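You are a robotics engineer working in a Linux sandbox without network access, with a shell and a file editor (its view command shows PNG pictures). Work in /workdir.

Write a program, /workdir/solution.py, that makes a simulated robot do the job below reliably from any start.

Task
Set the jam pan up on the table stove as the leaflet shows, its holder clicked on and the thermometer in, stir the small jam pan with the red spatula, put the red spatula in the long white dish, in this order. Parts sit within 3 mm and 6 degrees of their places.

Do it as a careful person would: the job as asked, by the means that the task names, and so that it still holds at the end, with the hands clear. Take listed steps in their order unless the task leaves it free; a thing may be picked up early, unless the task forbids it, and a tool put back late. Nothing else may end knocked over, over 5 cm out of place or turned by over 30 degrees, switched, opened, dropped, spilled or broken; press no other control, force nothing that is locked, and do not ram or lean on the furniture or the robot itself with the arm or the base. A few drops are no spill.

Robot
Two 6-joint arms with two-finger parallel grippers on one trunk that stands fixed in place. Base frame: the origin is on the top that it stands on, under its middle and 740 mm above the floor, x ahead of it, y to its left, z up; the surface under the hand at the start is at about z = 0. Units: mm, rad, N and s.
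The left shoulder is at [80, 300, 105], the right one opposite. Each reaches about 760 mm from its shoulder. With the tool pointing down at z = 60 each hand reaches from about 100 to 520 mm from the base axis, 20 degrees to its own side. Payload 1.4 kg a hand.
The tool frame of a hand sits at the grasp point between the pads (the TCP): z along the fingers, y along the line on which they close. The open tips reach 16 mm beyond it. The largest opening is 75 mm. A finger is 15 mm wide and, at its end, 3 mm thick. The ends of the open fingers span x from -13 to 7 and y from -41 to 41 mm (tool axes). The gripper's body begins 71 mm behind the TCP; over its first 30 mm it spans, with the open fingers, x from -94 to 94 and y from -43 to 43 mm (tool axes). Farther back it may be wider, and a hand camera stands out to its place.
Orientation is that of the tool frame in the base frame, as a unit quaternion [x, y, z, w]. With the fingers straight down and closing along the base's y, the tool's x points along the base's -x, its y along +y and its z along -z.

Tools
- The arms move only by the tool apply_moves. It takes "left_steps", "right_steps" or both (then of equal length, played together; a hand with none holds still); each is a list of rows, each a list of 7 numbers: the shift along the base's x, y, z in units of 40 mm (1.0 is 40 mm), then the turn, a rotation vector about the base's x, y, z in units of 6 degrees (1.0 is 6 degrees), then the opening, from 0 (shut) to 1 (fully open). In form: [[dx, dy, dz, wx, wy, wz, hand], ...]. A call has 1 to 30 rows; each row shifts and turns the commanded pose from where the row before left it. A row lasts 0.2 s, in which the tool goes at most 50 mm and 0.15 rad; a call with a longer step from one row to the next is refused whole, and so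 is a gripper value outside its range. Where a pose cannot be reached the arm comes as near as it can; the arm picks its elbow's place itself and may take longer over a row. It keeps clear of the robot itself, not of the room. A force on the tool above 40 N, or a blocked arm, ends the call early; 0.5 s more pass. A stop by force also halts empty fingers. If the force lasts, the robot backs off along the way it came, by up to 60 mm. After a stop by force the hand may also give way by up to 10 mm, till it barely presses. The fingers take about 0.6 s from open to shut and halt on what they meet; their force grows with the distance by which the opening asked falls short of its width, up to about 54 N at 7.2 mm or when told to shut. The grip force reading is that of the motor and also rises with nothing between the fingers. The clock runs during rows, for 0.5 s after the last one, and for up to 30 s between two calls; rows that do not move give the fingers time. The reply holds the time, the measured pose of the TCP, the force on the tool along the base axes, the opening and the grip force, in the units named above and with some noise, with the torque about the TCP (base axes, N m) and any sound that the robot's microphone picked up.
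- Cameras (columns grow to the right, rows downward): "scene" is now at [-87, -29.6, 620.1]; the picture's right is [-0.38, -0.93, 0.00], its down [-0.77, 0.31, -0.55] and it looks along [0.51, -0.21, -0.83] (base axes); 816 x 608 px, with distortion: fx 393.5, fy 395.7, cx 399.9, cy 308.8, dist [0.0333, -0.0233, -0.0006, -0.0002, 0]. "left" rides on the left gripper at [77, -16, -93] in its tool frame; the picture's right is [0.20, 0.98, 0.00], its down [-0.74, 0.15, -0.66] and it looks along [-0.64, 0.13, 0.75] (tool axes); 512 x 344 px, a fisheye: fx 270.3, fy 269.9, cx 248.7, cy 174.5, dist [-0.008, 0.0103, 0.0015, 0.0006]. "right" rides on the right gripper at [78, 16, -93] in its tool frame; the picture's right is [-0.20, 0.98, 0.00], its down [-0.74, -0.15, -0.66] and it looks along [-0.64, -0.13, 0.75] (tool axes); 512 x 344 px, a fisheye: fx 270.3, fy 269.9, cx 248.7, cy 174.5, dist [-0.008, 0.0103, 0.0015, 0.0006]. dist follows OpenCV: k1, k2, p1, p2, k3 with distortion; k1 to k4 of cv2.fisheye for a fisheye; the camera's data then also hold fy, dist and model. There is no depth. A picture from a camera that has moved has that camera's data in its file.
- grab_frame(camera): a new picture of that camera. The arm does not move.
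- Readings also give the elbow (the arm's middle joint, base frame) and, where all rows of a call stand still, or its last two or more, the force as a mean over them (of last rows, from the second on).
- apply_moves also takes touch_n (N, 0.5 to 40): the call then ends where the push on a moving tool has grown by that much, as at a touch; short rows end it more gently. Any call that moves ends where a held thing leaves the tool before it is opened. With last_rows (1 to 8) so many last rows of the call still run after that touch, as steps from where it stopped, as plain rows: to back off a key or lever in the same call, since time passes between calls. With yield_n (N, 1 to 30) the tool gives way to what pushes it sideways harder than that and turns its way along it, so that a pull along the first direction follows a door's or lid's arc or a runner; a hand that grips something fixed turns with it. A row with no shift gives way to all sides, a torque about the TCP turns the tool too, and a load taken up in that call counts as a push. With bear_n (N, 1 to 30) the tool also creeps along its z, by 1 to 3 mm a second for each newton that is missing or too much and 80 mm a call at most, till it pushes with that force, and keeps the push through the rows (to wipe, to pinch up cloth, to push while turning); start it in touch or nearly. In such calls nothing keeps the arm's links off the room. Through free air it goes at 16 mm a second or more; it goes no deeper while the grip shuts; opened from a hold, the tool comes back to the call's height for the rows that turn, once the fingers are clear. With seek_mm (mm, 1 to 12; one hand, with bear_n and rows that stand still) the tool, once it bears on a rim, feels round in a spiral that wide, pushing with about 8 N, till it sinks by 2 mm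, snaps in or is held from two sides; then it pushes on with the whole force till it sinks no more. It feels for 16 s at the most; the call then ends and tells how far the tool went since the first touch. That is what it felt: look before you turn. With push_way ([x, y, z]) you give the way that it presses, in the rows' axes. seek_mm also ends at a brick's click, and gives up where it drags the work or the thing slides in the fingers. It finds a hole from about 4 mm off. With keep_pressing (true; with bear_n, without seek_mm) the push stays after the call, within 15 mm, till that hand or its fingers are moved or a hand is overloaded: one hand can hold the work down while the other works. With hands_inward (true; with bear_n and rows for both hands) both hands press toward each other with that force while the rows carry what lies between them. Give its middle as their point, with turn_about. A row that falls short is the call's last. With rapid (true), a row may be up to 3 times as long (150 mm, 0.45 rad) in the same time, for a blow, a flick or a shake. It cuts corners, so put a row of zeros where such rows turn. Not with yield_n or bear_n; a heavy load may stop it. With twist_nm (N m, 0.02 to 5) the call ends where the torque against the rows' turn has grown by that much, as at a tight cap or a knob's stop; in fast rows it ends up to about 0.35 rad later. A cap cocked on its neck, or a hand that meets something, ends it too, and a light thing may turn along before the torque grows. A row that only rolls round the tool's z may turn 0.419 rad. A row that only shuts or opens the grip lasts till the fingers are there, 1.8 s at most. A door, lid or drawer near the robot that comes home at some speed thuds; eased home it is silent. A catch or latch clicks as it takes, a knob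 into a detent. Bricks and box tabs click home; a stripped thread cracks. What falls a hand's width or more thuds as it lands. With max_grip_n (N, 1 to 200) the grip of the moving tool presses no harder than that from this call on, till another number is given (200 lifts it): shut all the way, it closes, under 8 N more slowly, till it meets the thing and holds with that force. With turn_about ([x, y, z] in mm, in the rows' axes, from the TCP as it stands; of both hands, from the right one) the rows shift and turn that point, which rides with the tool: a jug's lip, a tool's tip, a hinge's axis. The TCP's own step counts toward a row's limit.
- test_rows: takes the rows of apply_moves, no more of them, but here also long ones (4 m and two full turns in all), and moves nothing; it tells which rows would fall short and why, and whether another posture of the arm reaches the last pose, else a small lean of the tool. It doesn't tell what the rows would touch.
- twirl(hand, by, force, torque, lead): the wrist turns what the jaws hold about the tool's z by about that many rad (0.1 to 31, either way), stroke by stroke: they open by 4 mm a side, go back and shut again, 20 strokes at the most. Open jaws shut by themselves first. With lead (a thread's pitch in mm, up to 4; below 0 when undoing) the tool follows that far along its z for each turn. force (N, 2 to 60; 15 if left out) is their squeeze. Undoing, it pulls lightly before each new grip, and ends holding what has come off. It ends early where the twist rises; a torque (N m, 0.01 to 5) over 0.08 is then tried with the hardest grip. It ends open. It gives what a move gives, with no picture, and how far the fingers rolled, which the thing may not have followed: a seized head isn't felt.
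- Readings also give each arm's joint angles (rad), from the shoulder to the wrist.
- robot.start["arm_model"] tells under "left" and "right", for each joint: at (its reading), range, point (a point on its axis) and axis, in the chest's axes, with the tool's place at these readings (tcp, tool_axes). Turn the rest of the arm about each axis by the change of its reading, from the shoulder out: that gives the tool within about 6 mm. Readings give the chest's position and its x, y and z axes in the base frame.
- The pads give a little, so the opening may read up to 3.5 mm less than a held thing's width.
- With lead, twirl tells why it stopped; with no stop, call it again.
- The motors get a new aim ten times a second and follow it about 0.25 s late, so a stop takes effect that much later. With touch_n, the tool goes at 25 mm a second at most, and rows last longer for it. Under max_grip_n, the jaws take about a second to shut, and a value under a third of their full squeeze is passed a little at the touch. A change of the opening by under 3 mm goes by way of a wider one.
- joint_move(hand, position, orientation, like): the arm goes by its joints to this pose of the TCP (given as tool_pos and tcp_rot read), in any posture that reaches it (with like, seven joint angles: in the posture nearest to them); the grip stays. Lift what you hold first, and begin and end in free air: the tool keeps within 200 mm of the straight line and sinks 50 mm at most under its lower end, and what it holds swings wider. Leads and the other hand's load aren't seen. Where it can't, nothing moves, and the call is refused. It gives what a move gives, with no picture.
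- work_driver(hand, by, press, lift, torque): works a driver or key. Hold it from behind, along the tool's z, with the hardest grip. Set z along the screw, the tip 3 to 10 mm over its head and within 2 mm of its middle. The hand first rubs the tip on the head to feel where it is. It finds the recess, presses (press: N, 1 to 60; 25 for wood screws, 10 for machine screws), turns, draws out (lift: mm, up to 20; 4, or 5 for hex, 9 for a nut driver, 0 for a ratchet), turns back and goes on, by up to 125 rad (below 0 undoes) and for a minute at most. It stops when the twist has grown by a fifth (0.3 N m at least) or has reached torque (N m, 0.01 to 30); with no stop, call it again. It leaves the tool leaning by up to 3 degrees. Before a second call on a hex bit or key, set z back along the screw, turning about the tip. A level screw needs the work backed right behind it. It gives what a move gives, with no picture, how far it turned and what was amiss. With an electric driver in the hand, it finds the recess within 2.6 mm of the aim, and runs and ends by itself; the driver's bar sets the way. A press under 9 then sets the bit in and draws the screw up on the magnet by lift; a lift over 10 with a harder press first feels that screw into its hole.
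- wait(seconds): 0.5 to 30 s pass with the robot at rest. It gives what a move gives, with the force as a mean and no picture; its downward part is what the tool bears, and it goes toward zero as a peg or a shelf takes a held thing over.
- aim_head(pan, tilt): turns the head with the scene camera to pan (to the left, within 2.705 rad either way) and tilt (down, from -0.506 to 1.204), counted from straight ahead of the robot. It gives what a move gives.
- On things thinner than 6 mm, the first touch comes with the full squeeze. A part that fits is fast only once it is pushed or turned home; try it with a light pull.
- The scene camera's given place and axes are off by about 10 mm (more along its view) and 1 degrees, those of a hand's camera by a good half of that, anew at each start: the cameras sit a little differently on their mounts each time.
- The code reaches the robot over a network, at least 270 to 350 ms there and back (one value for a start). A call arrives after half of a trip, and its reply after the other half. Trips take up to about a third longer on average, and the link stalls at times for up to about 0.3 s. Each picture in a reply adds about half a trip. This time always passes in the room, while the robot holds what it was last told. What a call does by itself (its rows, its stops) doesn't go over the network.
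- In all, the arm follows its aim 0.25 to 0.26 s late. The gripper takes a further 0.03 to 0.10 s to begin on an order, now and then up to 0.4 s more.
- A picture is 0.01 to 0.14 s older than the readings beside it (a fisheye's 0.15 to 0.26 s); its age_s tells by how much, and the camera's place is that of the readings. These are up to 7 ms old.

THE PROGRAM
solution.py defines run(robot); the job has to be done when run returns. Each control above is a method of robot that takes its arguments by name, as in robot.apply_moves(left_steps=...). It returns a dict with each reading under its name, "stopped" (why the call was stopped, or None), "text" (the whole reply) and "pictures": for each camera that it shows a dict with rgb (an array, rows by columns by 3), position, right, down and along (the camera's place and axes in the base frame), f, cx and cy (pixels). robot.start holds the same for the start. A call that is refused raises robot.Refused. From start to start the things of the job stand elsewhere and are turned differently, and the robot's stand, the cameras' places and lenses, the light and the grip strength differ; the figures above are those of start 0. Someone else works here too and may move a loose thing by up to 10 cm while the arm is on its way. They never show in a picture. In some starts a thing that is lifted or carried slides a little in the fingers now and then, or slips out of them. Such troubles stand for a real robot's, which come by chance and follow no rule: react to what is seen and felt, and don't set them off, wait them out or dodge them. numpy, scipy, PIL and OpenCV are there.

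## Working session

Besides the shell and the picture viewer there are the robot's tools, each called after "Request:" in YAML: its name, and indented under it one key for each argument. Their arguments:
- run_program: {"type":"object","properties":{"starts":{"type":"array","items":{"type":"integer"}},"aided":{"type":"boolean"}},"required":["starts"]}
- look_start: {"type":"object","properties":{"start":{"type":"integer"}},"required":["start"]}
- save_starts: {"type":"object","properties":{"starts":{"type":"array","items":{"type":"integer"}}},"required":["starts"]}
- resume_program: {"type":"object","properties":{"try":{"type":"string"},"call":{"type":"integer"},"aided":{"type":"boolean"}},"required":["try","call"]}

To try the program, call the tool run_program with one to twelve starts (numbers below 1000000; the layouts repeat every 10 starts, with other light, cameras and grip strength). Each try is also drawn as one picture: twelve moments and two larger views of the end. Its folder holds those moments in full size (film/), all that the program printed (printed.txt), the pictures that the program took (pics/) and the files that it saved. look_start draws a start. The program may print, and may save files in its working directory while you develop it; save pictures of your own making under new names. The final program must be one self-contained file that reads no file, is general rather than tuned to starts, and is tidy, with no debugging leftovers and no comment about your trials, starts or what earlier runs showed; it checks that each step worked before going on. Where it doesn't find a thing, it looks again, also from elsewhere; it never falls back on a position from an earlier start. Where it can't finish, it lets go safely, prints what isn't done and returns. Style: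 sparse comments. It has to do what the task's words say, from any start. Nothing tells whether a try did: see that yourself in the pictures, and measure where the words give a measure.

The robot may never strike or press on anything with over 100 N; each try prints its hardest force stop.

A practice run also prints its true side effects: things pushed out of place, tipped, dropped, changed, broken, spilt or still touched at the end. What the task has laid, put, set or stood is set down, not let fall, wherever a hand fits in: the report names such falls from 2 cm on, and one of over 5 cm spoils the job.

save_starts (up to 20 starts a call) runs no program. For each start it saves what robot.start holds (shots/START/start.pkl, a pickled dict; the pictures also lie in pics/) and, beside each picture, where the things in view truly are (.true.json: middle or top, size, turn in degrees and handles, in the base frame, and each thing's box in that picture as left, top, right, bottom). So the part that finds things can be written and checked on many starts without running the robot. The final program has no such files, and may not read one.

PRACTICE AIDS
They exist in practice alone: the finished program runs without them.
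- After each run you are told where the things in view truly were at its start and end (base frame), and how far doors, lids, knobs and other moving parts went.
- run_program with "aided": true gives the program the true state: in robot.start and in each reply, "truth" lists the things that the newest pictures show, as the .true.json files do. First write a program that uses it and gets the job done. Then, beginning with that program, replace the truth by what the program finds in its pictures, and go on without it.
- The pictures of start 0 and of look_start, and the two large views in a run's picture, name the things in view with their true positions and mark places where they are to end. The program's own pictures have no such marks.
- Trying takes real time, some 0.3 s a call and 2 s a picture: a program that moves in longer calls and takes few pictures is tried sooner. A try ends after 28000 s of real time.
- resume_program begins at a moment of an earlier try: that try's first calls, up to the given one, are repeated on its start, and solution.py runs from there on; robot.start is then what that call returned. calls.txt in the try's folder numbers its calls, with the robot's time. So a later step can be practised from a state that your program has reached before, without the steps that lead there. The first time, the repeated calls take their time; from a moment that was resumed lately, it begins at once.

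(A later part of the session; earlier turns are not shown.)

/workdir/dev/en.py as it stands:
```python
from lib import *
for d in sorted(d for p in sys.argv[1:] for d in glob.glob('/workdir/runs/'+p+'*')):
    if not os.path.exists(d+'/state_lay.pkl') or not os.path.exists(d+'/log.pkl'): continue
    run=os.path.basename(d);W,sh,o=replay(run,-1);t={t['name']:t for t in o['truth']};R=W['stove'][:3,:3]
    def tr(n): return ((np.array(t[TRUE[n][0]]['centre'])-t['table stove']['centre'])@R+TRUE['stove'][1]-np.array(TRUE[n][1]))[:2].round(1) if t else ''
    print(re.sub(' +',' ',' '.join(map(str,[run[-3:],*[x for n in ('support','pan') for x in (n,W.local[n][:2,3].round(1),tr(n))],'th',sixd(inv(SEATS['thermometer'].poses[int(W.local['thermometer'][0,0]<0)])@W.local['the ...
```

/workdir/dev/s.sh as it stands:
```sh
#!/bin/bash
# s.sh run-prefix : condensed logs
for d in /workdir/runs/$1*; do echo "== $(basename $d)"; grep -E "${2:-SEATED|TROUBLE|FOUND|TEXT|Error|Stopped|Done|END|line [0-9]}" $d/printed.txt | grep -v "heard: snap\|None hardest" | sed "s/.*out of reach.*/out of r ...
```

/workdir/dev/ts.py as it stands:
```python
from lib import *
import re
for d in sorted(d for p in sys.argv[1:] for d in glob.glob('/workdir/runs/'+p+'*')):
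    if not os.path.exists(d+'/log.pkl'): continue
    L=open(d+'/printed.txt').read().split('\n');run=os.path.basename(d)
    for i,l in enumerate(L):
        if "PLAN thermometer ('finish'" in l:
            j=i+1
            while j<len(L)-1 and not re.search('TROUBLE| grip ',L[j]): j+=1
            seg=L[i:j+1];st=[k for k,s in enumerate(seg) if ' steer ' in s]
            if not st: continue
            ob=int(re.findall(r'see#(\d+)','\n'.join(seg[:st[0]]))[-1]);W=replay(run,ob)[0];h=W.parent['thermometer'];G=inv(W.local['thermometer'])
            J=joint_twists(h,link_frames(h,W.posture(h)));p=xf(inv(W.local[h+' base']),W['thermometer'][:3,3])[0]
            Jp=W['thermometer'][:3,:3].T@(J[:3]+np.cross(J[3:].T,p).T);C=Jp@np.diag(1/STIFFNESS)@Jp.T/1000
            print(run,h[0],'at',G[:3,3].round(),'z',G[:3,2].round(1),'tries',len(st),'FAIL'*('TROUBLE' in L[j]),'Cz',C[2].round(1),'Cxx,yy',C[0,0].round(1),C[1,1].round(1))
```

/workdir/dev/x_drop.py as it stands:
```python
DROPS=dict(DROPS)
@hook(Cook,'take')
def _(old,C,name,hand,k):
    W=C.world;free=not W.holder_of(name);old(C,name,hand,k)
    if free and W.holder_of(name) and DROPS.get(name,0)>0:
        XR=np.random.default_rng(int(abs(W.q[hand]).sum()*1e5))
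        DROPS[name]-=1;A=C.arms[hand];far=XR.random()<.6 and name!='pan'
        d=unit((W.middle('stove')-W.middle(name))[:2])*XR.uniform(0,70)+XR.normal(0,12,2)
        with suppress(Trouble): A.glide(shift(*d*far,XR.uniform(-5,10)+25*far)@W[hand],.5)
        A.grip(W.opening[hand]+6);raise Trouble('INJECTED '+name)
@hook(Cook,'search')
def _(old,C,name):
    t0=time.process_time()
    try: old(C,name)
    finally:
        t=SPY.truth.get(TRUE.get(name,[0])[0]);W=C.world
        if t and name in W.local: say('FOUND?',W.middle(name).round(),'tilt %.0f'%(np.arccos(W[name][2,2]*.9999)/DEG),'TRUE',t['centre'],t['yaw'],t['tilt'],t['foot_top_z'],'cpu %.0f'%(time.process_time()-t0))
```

```bash
cd /workdir/dev; ./s.sh 031 "SEATED.*False|TROUBLE|FOUND\?|TEXT|Error|Stopped|Done|line [0-9]" | cut -c1-130; ./s.sh 031 "SEATED crown" | cut -c1-160; python en.py 031; python ts.py 031
```

```text
== 031_start160
17 TROUBLE Can't pickle <class '<run_path>.Arm'>: import of module '<run_path>' failed
 File "solution.py", line 1701, in persist
 File "solution.py", line 2063, in <lambda>
 File "solution.py", line 2102, in _
 File "solution.py", line 2097, in save_state
_pickle.PicklingError: Can't pickle <class '<run_path>.Arm'>: import of module '<run_path>' failed
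44 TROUBLE Can't pickle <class '<run_path>.Arm'>: import of module '<run_path>' failed
 File "solution.py", line 1701, in persist
 File "solution.py", line 2063, in <lambda>
 File "solution.py", line 2102, in _
 File "solution.py", line 2097, in save_state
_pickle.PicklingError: Can't pickle <class '<run_path>.Arm'>: import of module '<run_path>' failed
62 TROUBLE Can't pickle <class '<run_path>.Arm'>: import of module '<run_path>' failed
 File "solution.py", line 1701, in persist
 File "solution.py", line 2063, in <lambda>
 File "solution.py", line 2102, in _
 File "solution.py", line 2097, in save_state
_pickle.PicklingError: Can't pickle <class '<run_path>.Arm'>: import of module '<run_path>' failed
88 TROUBLE Can't pickle <class '<run_path>.Arm'>: import of module '<run_path>' failed
 File "solution.py", line 1701, in persist
 File "solution.py", line 2063, in <lambda>
 File "solution.py", line 2102, in _
 File "solution.py", line 2097, in save_state
_pickle.PicklingError: Can't pickle <class '<run_path>.Arm'>: import of module '<run_path>' failed
120 TROUBLE the pan has moved between the fingers
157 TROUBLE Can't pickle <class '<run_path>.Arm'>: import of module '<run_path>' failed
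 File "solution.py", line 1701, in persist
 File "solution.py", line 2063, in <lambda>
 File "solution.py", line 2102, in _
 File "solution.py", line 2097, in save_state
_pickle.PicklingError: Can't pickle <class '<run_path>.Arm'>: import of module '<run_path>' failed
224 TROUBLE Can't pickle <class '<run_path>.Arm'>: import of module '<run_path>' failed
 File "solution.py", line 1701, in persist
 File "solution.py", line 2063, in <lambda>
 File "solution.py", line 2102, in _
 File "solution.py", line 2097, in save_state
_pickle.PicklingError: Can't pickle <class '<run_path>.Arm'>: import of module '<run_path>' failed
290 TROUBLE Can't pickle <class '<run_path>.Arm'>: import of module '<run_path>' failed
 File "solution.py", line 1701, in persist
 File "solution.py", line 2063, in <lambda>
 File "solution.py", line 2109, in _
 File "solution.py", line 2097, in save_state
_pickle.PicklingError: Can't pickle <class '<run_path>.Arm'>: import of module '<run_path>' failed
354 TROUBLE Can't pickle <class '<run_path>.Arm'>: import of module '<run_path>' failed
 File "solution.py", line 1701, in persist
 File "solution.py", line 2063, in <lambda>
 File "solution.py", line 2109, in _
 File "solution.py", line 2097, in save_state
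_pickle.PicklingError: Can't pickle <class '<run_path>.Arm'>: import of module '<run_path>' failed
Done: the stove is set up, the jam is stirred and the spatula lies in the dish.
== 031_start161
17 TROUBLE Can't pickle <class '<run_path>.Arm'>: import of module '<run_path>' failed
 File "solution.py", line 1701, in persist
 File "solution.py", line 2063, in <lambda>
 File "solution.py", line 2102, in _
 File "solution.py", line 2097, in save_state
_pickle.PicklingError: Can't pickle <class '<run_path>.Arm'>: import of module '<run_path>' failed
21 TROUBLE the crown is not where it was
55 TROUBLE Can't pickle <class '<run_path>.Arm'>: import of module '<run_path>' failed
 File "solution.py", line 1701, in persist
 File "solution.py", line 2063, in <lambda>
 File "solution.py", line 2102, in _
 File "solution.py", line 2097, in save_state
_pickle.PicklingError: Can't pickle <class '<run_path>.Arm'>: import of module '<run_path>' failed
82 TROUBLE Can't pickle <class '<run_path>.Arm'>: import of module '<run_path>' failed
 File "solution.py", line 1701, in persist
 File "solution.py", line 2063, in <lambda>
 File "solution.py", line 2102, in _
 File "solution.py", line 2097, in save_state
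_pickle.PicklingError: Can't pickle <class '<run_path>.Arm'>: import of module '<run_path>' failed
111 TROUBLE Can't pickle <class '<run_path>.Arm'>: import of module '<run_path>' failed
 File "solution.py", line 1701, in persist
 File "solution.py", line 2063, in <lambda>
 File "solution.py", line 2102, in _
 File "solution.py", line 2097, in save_state
_pickle.PicklingError: Can't pickle <class '<run_path>.Arm'>: import of module '<run_path>' failed
144 TROUBLE Can't pickle <class '<run_path>.Arm'>: import of module '<run_path>' failed
 File "solution.py", line 1701, in persist
 File "solution.py", line 2063, in <lambda>
 File "solution.py", line 2102, in _
 File "solution.py", line 2097, in save_state
_pickle.PicklingError: Can't pickle <class '<run_path>.Arm'>: import of module '<run_path>' failed
216 TROUBLE Can't pickle <class '<run_path>.Arm'>: import of module '<run_path>' failed
 File "solution.py", line 1701, in persist
 File "solution.py", line 2063, in <lambda>
 File "solution.py", line 2102, in _
 File "solution.py", line 2097, in save_state
_pickle.PicklingError: Can't pickle <class '<run_path>.Arm'>: import of module '<run_path>' failed
254 TROUBLE Can't pickle <class '<run_path>.Arm'>: import of module '<run_path>' failed
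 File "solution.py", line 1701, in persist
 File "solution.py", line 2063, in <lambda>
 File "solution.py", line 2109, in _
 File "solution.py", line 2097, in save_state
_pickle.PicklingError: Can't pickle <class '<run_path>.Arm'>: import of module '<run_path>' failed
284 TROUBLE Can't pickle <class '<run_path>.Arm'>: import of module '<run_path>' failed
 File "solution.py", line 1701, in persist
 File "solution.py", line 2063, in <lambda>
 File "solution.py", line 2109, in _
 File "solution.py", line 2097, in save_state
_pickle.PicklingError: Can't pickle <class '<run_path>.Arm'>: import of module '<run_path>' failed
Done: the stove is set up, the jam is stirred and the spatula lies in the dish.
== 031_start162
32 TROUBLE Can't pickle <class '<run_path>.Arm'>: import of module '<run_path>' failed
 File "solution.py", line 1701, in persist
 File "solution.py", line 2063, in <lambda>
 File "solution.py", line 2102, in _
 File "solution.py", line 2097, in save_state
_pickle.PicklingError: Can't pickle <class '<run_path>.Arm'>: import of module '<run_path>' failed
53 TROUBLE Can't pickle <class '<run_path>.Arm'>: import of module '<run_path>' failed
 File "solution.py", line 1701, in persist
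 File "solution.py", line 2063, in <lambda>
 File "solution.py", line 2102, in _
 File "solution.py", line 2097, in save_state
_pickle.PicklingError: Can't pickle <class '<run_path>.Arm'>: import of module '<run_path>' failed
73 TROUBLE Can't pickle <class '<run_path>.Arm'>: import of module '<run_path>' failed
 File "solution.py", line 1701, in persist
 File "solution.py", line 2063, in <lambda>
 File "solution.py", line 2102, in _
 File "solution.py", line 2097, in save_state
_pickle.PicklingError: Can't pickle <class '<run_path>.Arm'>: import of module '<run_path>' failed
98 TROUBLE Can't pickle <class '<run_path>.Arm'>: import of module '<run_path>' failed
 File "solution.py", line 1701, in persist
 File "solution.py", line 2063, in <lambda>
 File "solution.py", line 2102, in _
 File "solution.py", line 2097, in save_state
_pickle.PicklingError: Can't pickle <class '<run_path>.Arm'>: import of module '<run_path>' failed
133 TROUBLE Can't pickle <class '<run_path>.Arm'>: import of module '<run_path>' failed
 File "solution.py", line 1701, in persist
 File "solution.py", line 2063, in <lambda>
 File "solution.py", line 2102, in _
 File "solution.py", line 2097, in save_state
_pickle.PicklingError: Can't pickle <class '<run_path>.Arm'>: import of module '<run_path>' failed
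198 TROUBLE Can't pickle <class '<run_path>.Arm'>: import of module '<run_path>' failed
 File "solution.py", line 1701, in persist
 File "solution.py", line 2063, in <lambda>
 File "solution.py", line 2102, in _
 File "solution.py", line 2097, in save_state
_pickle.PicklingError: Can't pickle <class '<run_path>.Arm'>: import of module '<run_path>' failed
279 TROUBLE Can't pickle <class '<run_path>.Arm'>: import of module '<run_path>' failed
 File "solution.py", line 1701, in persist
 File "solution.py", line 2063, in <lambda>
 File "solution.py", line 2109, in _
 File "solution.py", line 2097, in save_state
_pickle.PicklingError: Can't pickle <class '<run_path>.Arm'>: import of module '<run_path>' failed
325 TROUBLE Can't pickle <class '<run_path>.Arm'>: import of module '<run_path>' failed
 File "solution.py", line 1701, in persist
 File "solution.py", line 2063, in <lambda>
 File "solution.py", line 2109, in _
 File "solution.py", line 2097, in save_state
_pickle.PicklingError: Can't pickle <class '<run_path>.Arm'>: import of module '<run_path>' failed
Done: the stove is set up, the jam is stirred and the spatula lies in the dish.
== 031_start163
17 TROUBLE Can't pickle <class '<run_path>.Arm'>: import of module '<run_path>' failed
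 File "solution.py", line 1701, in persist
 File "solution.py", line 2063, in <lambda>
 File "solution.py", line 2102, in _
 File "solution.py", line 2097, in save_state
_pickle.PicklingError: Can't pickle <class '<run_path>.Arm'>: import of module '<run_path>' failed
36 TROUBLE Can't pickle <class '<run_path>.Arm'>: import of module '<run_path>' failed
 File "solution.py", line 1701, in persist
 File "solution.py", line 2063, in <lambda>
 File "solution.py", line 2102, in _
 File "solution.py", line 2097, in save_state
_pickle.PicklingError: Can't pickle <class '<run_path>.Arm'>: import of module '<run_path>' failed
53 TEXT stopped in row 3 SLIP
53 TROUBLE the right arm stopped in row 3 SLIP
56 TROUBLE the right hand has lost its load
116 TROUBLE Can't pickle <class '<run_path>.Arm'>: import of module '<run_path>' failed
 File "solution.py", line 1701, in persist
 File "solution.py", line 2063, in <lambda>
 File "solution.py", line 2102, in _
 File "solution.py", line 2097, in save_state
_pickle.PicklingError: Can't pickle <class '<run_path>.Arm'>: import of module '<run_path>' failed
135 TROUBLE Can't pickle <class '<run_path>.Arm'>: import of module '<run_path>' failed
 File "solution.py", line 1701, in persist
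 File "solution.py", line 2063, in <lambda>
 File "solution.py", line 2102, in _
 File "solution.py", line 2097, in save_state
_pickle.PicklingError: Can't pickle <class '<run_path>.Arm'>: import of module '<run_path>' failed
175 pan False [-0.9 -1.7 0 ] [0 -0 0.5] TRUE [-0.7 -2.2] yaw 0 tilt 0 z [92, 167]
183 pan False [-0.9 -2.1 -0.2] [-0 -0.1 0.5] TRUE [-0.7 -2.2] yaw 0 tilt 0 z [92, 167]
183 TROUBLE the pan does not sit right
218 TROUBLE Can't pickle <class '<run_path>.Arm'>: import of module '<run_path>' failed
 File "solution.py", line 1701, in persist
 File "solution.py", line 2063, in <lambda>
 File "solution.py", line 2102, in _
 File "solution.py", line 2097, in save_state
_pickle.PicklingError: Can't pickle <class '<run_path>.Arm'>: import of module '<run_path>' failed
291 TROUBLE Can't pickle <class '<run_path>.Arm'>: import of module '<run_path>' failed
 File "solution.py", line 1701, in persist
 File "solution.py", line 2063, in <lambda>
 File "solution.py", line 2102, in _
 File "solution.py", line 2097, in save_state
_pickle.PicklingError: Can't pickle <class '<run_path>.Arm'>: import of module '<run_path>' failed
340 TROUBLE Can't pickle <class '<run_path>.Arm'>: import of module '<run_path>' failed
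 File "solution.py", line 1701, in persist
 File "solution.py", line 2063, in <lambda>
 File "solution.py", line 2109, in _
 File "solution.py", line 2097, in save_state
_pickle.PicklingError: Can't pickle <class '<run_path>.Arm'>: import of module '<run_path>' failed
370 TROUBLE Can't pickle <class '<run_path>.Arm'>: import of module '<run_path>' failed
 File "solution.py", line 1701, in persist
 File "solution.py", line 2063, in <lambda>
 File "solution.py", line 2109, in _
 File "solution.py", line 2097, in save_state
_pickle.PicklingError: Can't pickle <class '<run_path>.Arm'>: import of module '<run_path>' failed
Done: the stove is set up, the jam is stirred and the spatula lies in the dish.
== 031_start164
17 TROUBLE Can't pickle <class '<run_path>.Arm'>: import of module '<run_path>' failed
 File "solution.py", line 1701, in persist
 File "solution.py", line 2063, in <lambda>
 File "solution.py", line 2102, in _
 File "solution.py", line 2097, in save_state
_pickle.PicklingError: Can't pickle <class '<run_path>.Arm'>: import of module '<run_path>' failed
37 TROUBLE Can't pickle <class '<run_path>.Arm'>: import of module '<run_path>' failed
 File "solution.py", line 1701, in persist
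 File "solution.py", line 2063, in <lambda>
 File "solution.py", line 2102, in _
 File "solution.py", line 2097, in save_state
_pickle.PicklingError: Can't pickle <class '<run_path>.Arm'>: import of module '<run_path>' failed
60 TROUBLE Can't pickle <class '<run_path>.Arm'>: import of module '<run_path>' failed
 File "solution.py", line 1701, in persist
 File "solution.py", line 2063, in <lambda>
 File "solution.py", line 2102, in _
 File "solution.py", line 2097, in save_state
_pickle.PicklingError: Can't pickle <class '<run_path>.Arm'>: import of module '<run_path>' failed
83 TROUBLE Can't pickle <class '<run_path>.Arm'>: import of module '<run_path>' failed
 File "solution.py", line 1701, in persist
 File "solution.py", line 2063, in <lambda>
 File "solution.py", line 2102, in _
 File "solution.py", line 2097, in save_state
_pickle.PicklingError: Can't pickle <class '<run_path>.Arm'>: import of module '<run_path>' failed
112 TROUBLE Can't pickle <class '<run_path>.Arm'>: import of module '<run_path>' failed
 File "solution.py", line 1701, in persist
 File "solution.py", line 2063, in <lambda>
 File "solution.py", line 2102, in _
 File "solution.py", line 2097, in save_state
_pickle.PicklingError: Can't pickle <class '<run_path>.Arm'>: import of module '<run_path>' failed
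157 TROUBLE Can't pickle <class '<run_path>.Arm'>: import of module '<run_path>' failed
 File "solution.py", line 1701, in persist
 File "solution.py", line 2063, in <lambda>
 File "solution.py", line 2102, in _
 File "solution.py", line 2097, in save_state
_pickle.PicklingError: Can't pickle <class '<run_path>.Arm'>: import of module '<run_path>' failed
220 TROUBLE Can't pickle <class '<run_path>.Arm'>: import of module '<run_path>' failed
 File "solution.py", line 1701, in persist
 File "solution.py", line 2063, in <lambda>
 File "solution.py", line 2109, in _
 File "solution.py", line 2097, in save_state
_pickle.PicklingError: Can't pickle <class '<run_path>.Arm'>: import of module '<run_path>' failed
256 TROUBLE Can't pickle <class '<run_path>.Arm'>: import of module '<run_path>' failed
 File "solution.py", line 1701, in persist
 File "solution.py", line 2063, in <lambda>
 File "solution.py", line 2109, in _
 File "solution.py", line 2097, in save_state
< truncated lines 258-306 >
...ine 2109, in _
 File "solution.py", line 2097, in save_state
_pickle.PicklingError: Can't pickle <class '<run_path>.Arm'>: import of module '<run_path>' failed
Done: the stove is set up, the jam is stirred and the spatula lies in the dish.
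== 031_start166
17 TROUBLE Can't pickle <class '<run_path>.Arm'>: import of module '<run_path>' failed
 File "solution.py", line 1701, in persist
 File "solution.py", line 2063, in <lambda>
 File "solution.py", line 2102, in _
 File "solution.py", line 2097, in save_state
_pickle.PicklingError: Can't pickle <class '<run_path>.Arm'>: import of module '<run_path>' failed
40 TROUBLE Can't pickle <class '<run_path>.Arm'>: import of module '<run_path>' failed
 File "solution.py", line 1701, in persist
 File "solution.py", line 2063, in <lambda>
 File "solution.py", line 2102, in _
 File "solution.py", line 2097, in save_state
_pickle.PicklingError: Can't pickle <class '<run_path>.Arm'>: import of module '<run_path>' failed
59 TROUBLE Can't pickle <class '<run_path>.Arm'>: import of module '<run_path>' failed
 File "solution.py", line 1701, in persist
 File "solution.py", line 2063, in <lambda>
 File "solution.py", line 2102, in _
 File "solution.py", line 2097, in save_state
_pickle.PicklingError: Can't pickle <class '<run_path>.Arm'>: import of module '<run_path>' failed
86 TROUBLE Can't pickle <class '<run_path>.Arm'>: import of module '<run_path>' failed
 File "solution.py", line 1701, in persist
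 File "solution.py", line 2063, in <lambda>
 File "solution.py", line 2102, in _
 File "solution.py", line 2097, in save_state
_pickle.PicklingError: Can't pickle <class '<run_path>.Arm'>: import of module '<run_path>' failed
117 TROUBLE Can't pickle <class '<run_path>.Arm'>: import of module '<run_path>' failed
 File "solution.py", line 1701, in persist
 File "solution.py", line 2063, in <lambda>
 File "solution.py", line 2102, in _
 File "solution.py", line 2097, in save_state
_pickle.PicklingError: Can't pickle <class '<run_path>.Arm'>: import of module '<run_path>' failed
166 TROUBLE Can't pickle <class '<run_path>.Arm'>: import of module '<run_path>' failed
 File "solution.py", line 1701, in persist
 File "solution.py", line 2063, in <lambda>
 File "solution.py", line 2102, in _
 File "solution.py", line 2097, in save_state
_pickle.PicklingError: Can't pickle <class '<run_path>.Arm'>: import of module '<run_path>' failed
183 TEXT stopped in row 11 SLIP
183 TROUBLE the left arm stopped in row 11 SLIP
275 TROUBLE Can't pickle <class '<run_path>.Arm'>: import of module '<run_path>' failed
 File "solution.py", line 1701, in persist
 File "solution.py", line 2063, in <lambda>
 File "solution.py", line 2109, in _
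 File "solution.py", line 2097, in save_state
_pickle.PicklingError: Can't pickle <class '<run_path>.Arm'>: import of module '<run_path>' failed
337 TROUBLE Can't pickle <class '<run_path>.Arm'>: import of module '<run_path>' failed
 File "solution.py", line 1701, in persist
 File "solution.py", line 2063, in <lambda>
 File "solution.py", line 2109, in _
 File "solution.py", line 2097, in save_state
_pickle.PicklingError: Can't pickle <class '<run_path>.Arm'>: import of module '<run_path>' failed
Done: the stove is set up, the jam is stirred and the spatula lies in the dish.
== 031_start167
17 TROUBLE Can't pickle <class '<run_path>.Arm'>: import of module '<run_path>' failed
 File "solution.py", line 1701, in persist
 File "solution.py", line 2063, in <lambda>
 File "solution.py", line 2102, in _
 File "solution.py", line 2097, in save_state
_pickle.PicklingError: Can't pickle <class '<run_path>.Arm'>: import of module '<run_path>' failed
41 TROUBLE Can't pickle <class '<run_path>.Arm'>: import of module '<run_path>' failed
 File "solution.py", line 1701, in persist
 File "solution.py", line 2063, in <lambda>
 File "solution.py", line 2102, in _
 File "solution.py", line 2097, in save_state
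_pickle.PicklingError: Can't pickle <class '<run_path>.Arm'>: import of module '<run_path>' failed
61 TROUBLE Can't pickle <class '<run_path>.Arm'>: import of module '<run_path>' failed
 File "solution.py", line 1701, in persist
 File "solution.py", line 2063, in <lambda>
 File "solution.py", line 2102, in _
 File "solution.py", line 2097, in save_state
_pickle.PicklingError: Can't pickle <class '<run_path>.Arm'>: import of module '<run_path>' failed
83 TROUBLE Can't pickle <class '<run_path>.Arm'>: import of module '<run_path>' failed
 File "solution.py", line 1701, in persist
 File "solution.py", line 2063, in <lambda>
 File "solution.py", line 2102, in _
 File "solution.py", line 2097, in save_state
_pickle.PicklingError: Can't pickle <class '<run_path>.Arm'>: import of module '<run_path>' failed
116 TROUBLE Can't pickle <class '<run_path>.Arm'>: import of module '<run_path>' failed
 File "solution.py", line 1701, in persist
 File "solution.py", line 2063, in <lambda>
 File "solution.py", line 2102, in _
 File "solution.py", line 2097, in save_state
_pickle.PicklingError: Can't pickle <class '<run_path>.Arm'>: import of module '<run_path>' failed
176 TROUBLE Can't pickle <class '<run_path>.Arm'>: import of module '<run_path>' failed
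 File "solution.py", line 1701, in persist
 File "solution.py", line 2063, in <lambda>
 File "solution.py", line 2102, in _
 File "solution.py", line 2097, in save_state
_pickle.PicklingError: Can't pickle <class '<run_path>.Arm'>: import of module '<run_path>' failed
238 TROUBLE Can't pickle <class '<run_path>.Arm'>: import of module '<run_path>' failed
 File "solution.py", line 1701, in persist
 File "solution.py", line 2063, in <lambda>
 File "solution.py", line 2109, in _
 File "solution.py", line 2097, in save_state
_pickle.PicklingError: Can't pickle <class '<run_path>.Arm'>: import of module '<run_path>' failed
301 TROUBLE Can't pickle <class '<run_path>.Arm'>: import of module '<run_path>' failed
 File "solution.py", line 1701, in persist
 File "solution.py", line 2063, in <lambda>
 File "solution.py", line 2109, in _
 File "solution.py", line 2097, in save_state
_pickle.PicklingError: Can't pickle <class '<run_path>.Arm'>: import of module '<run_path>' failed
Done: the stove is set up, the jam is stirred and the spatula lies in the dish.
== 031_start168
17 TROUBLE Can't pickle <class '<run_path>.Arm'>: import of module '<run_path>' failed
 File "solution.py", line 1701, in persist
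 File "solution.py", line 2063, in <lambda>
 File "solution.py", line 2102, in _
 File "solution.py", line 2097, in save_state
_pickle.PicklingError: Can't pickle <class '<run_path>.Arm'>: import of module '<run_path>' failed
43 TROUBLE Can't pickle <class '<run_path>.Arm'>: import of module '<run_path>' failed
 File "solution.py", line 1701, in persist
 File "solution.py", line 2063, in <lambda>
 File "solution.py", line 2102, in _
 File "solution.py", line 2097, in save_state
_pickle.PicklingError: Can't pickle <class '<run_path>.Arm'>: import of module '<run_path>' failed
64 TROUBLE Can't pickle <class '<run_path>.Arm'>: import of module '<run_path>' failed
 File "solution.py", line 1701, in persist
 File "solution.py", line 2063, in <lambda>
 File "solution.py", line 2102, in _
 File "solution.py", line 2097, in save_state
_pickle.PicklingError: Can't pickle <class '<run_path>.Arm'>: import of module '<run_path>' failed
86 TROUBLE Can't pickle <class '<run_path>.Arm'>: import of module '<run_path>' failed
 File "solution.py", line 1701, in persist
 File "solution.py", line 2063, in <lambda>
 File "solution.py", line 2102, in _
 File "solution.py", line 2097, in save_state
_pickle.PicklingError: Can't pickle <class '<run_path>.Arm'>: import of module '<run_path>' failed
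135 TROUBLE Can't pickle <class '<run_path>.Arm'>: import of module '<run_path>' failed
 File "solution.py", line 1701, in persist
 File "solution.py", line 2063, in <lambda>
 File "solution.py", line 2102, in _
 File "solution.py", line 2097, in save_state
_pickle.PicklingError: Can't pickle <class '<run_path>.Arm'>: import of module '<run_path>' failed
180 TROUBLE Can't pickle <class '<run_path>.Arm'>: import of module '<run_path>' failed
 File "solution.py", line 1701, in persist
 File "solution.py", line 2063, in <lambda>
 File "solution.py", line 2102, in _
 File "solution.py", line 2097, in save_state
_pickle.PicklingError: Can't pickle <class '<run_path>.Arm'>: import of module '<run_path>' failed
244 TROUBLE Can't pickle <class '<run_path>.Arm'>: import of module '<run_path>' failed
 File "solution.py", line 1701, in persist
 File "solution.py", line 2063, in <lambda>
 File "solution.py", line 2109, in _
 File "solution.py", line 2097, in save_state
_pickle.PicklingError: Can't pickle <class '<run_path>.Arm'>: import of module '<run_path>' failed
317 TROUBLE Can't pickle <class '<run_path>.Arm'>: import of module '<run_path>' failed
 File "solution.py", line 1701, in persist
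 File "solution.py", line 2063, in <lambda>
 File "solution.py", line 2109, in _
 File "solution.py", line 2097, in save_state
_pickle.PicklingError: Can't pickle <class '<run_path>.Arm'>: import of module '<run_path>' failed
Done: the stove is set up, the jam is stirred and the spatula lies in the dish.
== 031_start169
32 TROUBLE Can't pickle <class '<run_path>.Arm'>: import of module '<run_path>' failed
 File "solution.py", line 1701, in persist
 File "solution.py", line 2063, in <lambda>
 File "solution.py", line 2102, in _
 File "solution.py", line 2097, in save_state
_pickle.PicklingError: Can't pickle <class '<run_path>.Arm'>: import of module '<run_path>' failed
54 TROUBLE Can't pickle <class '<run_path>.Arm'>: import of module '<run_path>' failed
 File "solution.py", line 1701, in persist
 File "solution.py", line 2063, in <lambda>
 File "solution.py", line 2102, in _
 File "solution.py", line 2097, in save_state
_pickle.PicklingError: Can't pickle <class '<run_path>.Arm'>: import of module '<run_path>' failed
76 TROUBLE Can't pickle <class '<run_path>.Arm'>: import of module '<run_path>' failed
 File "solution.py", line 1701, in persist
 File "solution.py", line 2063, in <lambda>
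 File "solution.py", line 2102, in _
 File "solution.py", line 2097, in save_state
_pickle.PicklingError: Can't pickle <class '<run_path>.Arm'>: import of module '<run_path>' failed
105 TROUBLE Can't pickle <class '<run_path>.Arm'>: import of module '<run_path>' failed
 File "solution.py", line 1701, in persist
 File "solution.py", line 2063, in <lambda>
 File "solution.py", line 2102, in _
 File "solution.py", line 2097, in save_state
_pickle.PicklingError: Can't pickle <class '<run_path>.Arm'>: import of module '<run_path>' failed
136 TROUBLE Can't pickle <class '<run_path>.Arm'>: import of module '<run_path>' failed
 File "solution.py", line 1701, in persist
 File "solution.py", line 2063, in <lambda>
 File "solution.py", line 2102, in _
 File "solution.py", line 2097, in save_state
_pickle.PicklingError: Can't pickle <class '<run_path>.Arm'>: import of module '<run_path>' failed
183 TROUBLE Can't pickle <class '<run_path>.Arm'>: import of module '<run_path>' failed
 File "solution.py", line 1701, in persist
 File "solution.py", line 2063, in <lambda>
 File "solution.py", line 2102, in _
 File "solution.py", line 2097, in save_state
_pickle.PicklingError: Can't pickle <class '<run_path>.Arm'>: import of module '<run_path>' failed
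263 TROUBLE Can't pickle <class '<run_path>.Arm'>: import of module '<run_path>' failed
 File "solution.py", line 1701, in persist
 File "solution.py", line 2063, in <lambda>
 File "solution.py", line 2109, in _
 File "solution.py", line 2097, in save_state
_pickle.PicklingError: Can't pickle <class '<run_path>.Arm'>: import of module '<run_path>' failed
332 TROUBLE Can't pickle <class '<run_path>.Arm'>: import of module '<run_path>' failed
 File "solution.py", line 1701, in persist
 File "solution.py", line 2063, in <lambda>
 File "solution.py", line 2109, in _
 File "solution.py", line 2097, in save_state
_pickle.PicklingError: Can't pickle <class '<run_path>.Arm'>: import of module '<run_path>' failed
Done: the stove is set up, the jam is stirred and the spatula lies in the dish.
== 031_start160
44 crown True [0.2 0.7 0.2] [-0 -0 0.1] TRUE [-0 0.1] yaw 0 tilt 0 z [56, 72]
== 031_start161
55 crown True [-0.3 -0.9 0 ] [0 0 -0] TRUE [-0.5 0.1] yaw 0 tilt 0 z [56, 72]
== 031_start162
53 crown True [0.6 0.3 0 ] [-0 0 -0.1] TRUE [0.9 0.3] yaw -1 tilt 0 z [56, 72]
== 031_start163
36 crown True [0.2 0.4 0.1] [0 0 0.2] TRUE [0.4 0.1] yaw 0 tilt 0 z [56, 72]
== 031_start164
37 crown True [0.1 -0.6 0.1] [-0 -0 0] TRUE [0.3 -0.9] yaw 0 tilt 0 z [56, 72]
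== 031_start165
36 crown True [-0.2 -0.6 -0 ] [0 -0 -0.3] TRUE [0.2 -1 ] yaw 0 tilt 0 z [56, 72]
== 031_start166
40 crown True [0.3 -0.9 0.1] [-0 -0 0.1] TRUE [-0.2 -0.9] yaw 0 tilt 0 z [56, 72]
== 031_start167
41 crown True [0.5 0.3 0.2] [-0 -0 0.8] TRUE [1.1 0.9] yaw 0 tilt 0 z [56, 72]
== 031_start168
43 crown True [-0.5 0.6 0.1] [-0 0 0] TRUE [-0.4 0.3] yaw 0 tilt 0 z [56, 72]
== 031_start169
54 crown True [0.3 0.2 0 ] [-0 -0 -0] TRUE [0.4 -0.9] yaw 0 tilt 0 z [56, 72]
160 support [0.9 1. ] [2.1 1.1] pan [1.5 0.3] [2.6 1.3] th [ 1.1 -0.1 -1. -0.6 -0.4 -0.3] 0 0
161 support [ 0.8 -0.6] [ 0.8 -0.6] pan [-0.8 -0. ] [-1. 0.] th [ 0.5 0.8 -0.8 0.2 0.2 -0.4] 0 0
162 support [-0.2 0.3] [0. 0.1] pan [ 0.3 -1. ] [ 0.7 -1. ] th [ 1. -1.8 -1.5 -0.3 -0. -0.1] 0 0
163 support [ 0.6 -0.7] [ 0.8 -0.8] pan [ 2.1 -0.8] [ 1.9 -0.8] th [ 0.5 0.4 -2. -0.4 -0.3 -0.6] 1 0
164 support [-0.5 0.8] [-0.2 1. ] pan [0.6 0.3] [0.5 0.5] th [ 1.8 -0.6 -0.2 -0.1 -0.3 0.9] 0 0
165 support [0.5 0.1] [1.2 0.1] pan [0.4 0.8] [0.3 1.1] th [ 1.3 1.4 -0.7 0.4 -0.3 -0.2] 0 0
166 support [0.1 0.6] [0.1 0.9] pan [0.5 0.5] [-0.3 0.6] th [ 0.4 0.2 -1.3 -0.3 0.3 -0.4] 0 0
167 support [ 0.2 -0.2] [1. 0.1] pan [-0.6 0.4] [-0.5 0.4] th [-1.8 0.1 -0.9 0.5 0.6 0.6] 0 0
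168 support [-0.8 0.5] [-1.4 0.5] pan [-1.2 0.9] [-0.5 1.1] th [-0.2 -0.9 -1.8 -0.2 0.1 -0. ] 0 0
169 support [ 0.5 -0.9] [ 1.7 -2.1] pan [ 1.7 -0.6] [ 1.3 -0.8] th [-0.1 -0.9 -1. -0.1 -0.3 0. ] 0 0
031_start160 l at [ -1.   0. 187.] z [ 1. -0. -0.] tries 1  Cz [ 6.   1.6 12.7] Cxx,yy 6.1 12.9
031_start161 r at [ -0.  -3. 185.] z [-0.  1. -0.] tries 1  Cz [3.6 3.6 7. ] Cxx,yy 12.5 3.4
031_start162 r at [ -0.   0. 161.] z [ 0.8 -0.  -0.6] tries 1  Cz [6.1 0.2 4.1] Cxx,yy 14.0 10.7
031_start163 r at [  0.  -2. 186.] z [-0.  1. -0.] tries 1  Cz [3.7 2.8 5.9] Cxx,yy 13.4 2.6
031_start164 l at [ -0.   1. 119.] z [ 1. -0.  0.] tries 1  Cz [ 3.2  1.9 12.8] Cxx,yy 3.1 10.7
031_start165 l at [ -1.  -1. 185.] z [ 1.  -0.  -0.2] tries 1  Cz [3.5 3.5 5.3] Cxx,yy 3.9 15.1
031_start166 r at [ -1.  -5. 189.] z [ 0.   0.9 -0.4] tries 1  Cz [0.6 7.8 8.3] Cxx,yy 12.6 12.0
031_start167 l at [ -1.   0. 159.] z [1.  0.  0.2] tries 1  Cz [ 3.7  1.7 13.5] Cxx,yy 3.1 11.3
031_start168 l at [ -1.   3. 188.] z [ 0. -1. -0.] tries 1  Cz [ 1.7 -6.3 12.1] Cxx,yy 12.5 6.4
031_start169 r at [  0.  -5. 189.] z [ 0.   0.9 -0.3] tries 1  Cz [-2.1  7.1  7.8] Cxx,yy 13.3 10.4
```

```bash
cd /workdir; wc -l src/*; ls; ls runs 2>/dev/null | tail -15; cat dev/mk.py
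```

```text
   213 src/p1_geo.py
   192 src/p2_parts.py
   459 src/p3_see.py
   192 src/p4_find.py
   332 src/p5_plan.py
   134 src/p6_move.py
   510 src/p7_job.py
  2032 total
dev
pics
runs
shots
solution.py
src
start0
tmp
030_start155
030_start156
030_start157
030_start158
030_start159
031_start160
031_start161
031_start162
031_start163
031_start164
031_start165
031_start166
031_start167
031_start168
031_start169
"""mk.py [stop=NAME] [resume=RUN:NAME] | final"""
import sys,glob
src=''.join(open(f).read() for f in sorted(glob.glob('/workdir/src/p*.py')))
a=dict(x.split('=') for x in sys.argv[1:] if '=' in x)
if 'final' not in sys.argv:
    order=['crown','lid','support','pan','holder','thermometer','stir','lay']
    res,skip=None,[]
    if 'resume' in a:
        r,n=a['resume'].split(':');res=f'/workdir/runs/{r}/state_{n}.pkl';skip=order[:order.index(n)]
        import pickle;print('call',pickle.load(open(res,'rb'))[3])
    src+=open('/workdir/dev/tail.py').read()+f"STOP={a.get('stop')!r}\nRESUME={res!r}\nSKIP={skip!r}\n"
    if 'drops' in a: a['extra']='x_drop.py';src+='DROPS=%r\n'%[(x.split(':')[0],int(x.split(':')[1])) for x in a['drops'].split(',')]
    if 'extra' in a: src+=open('/workdir/dev/'+a['extra']).read()
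compile(src,'s','exec');open('/workdir/solution.py','w').write(src);print(src.count('\n'),'lines')
```

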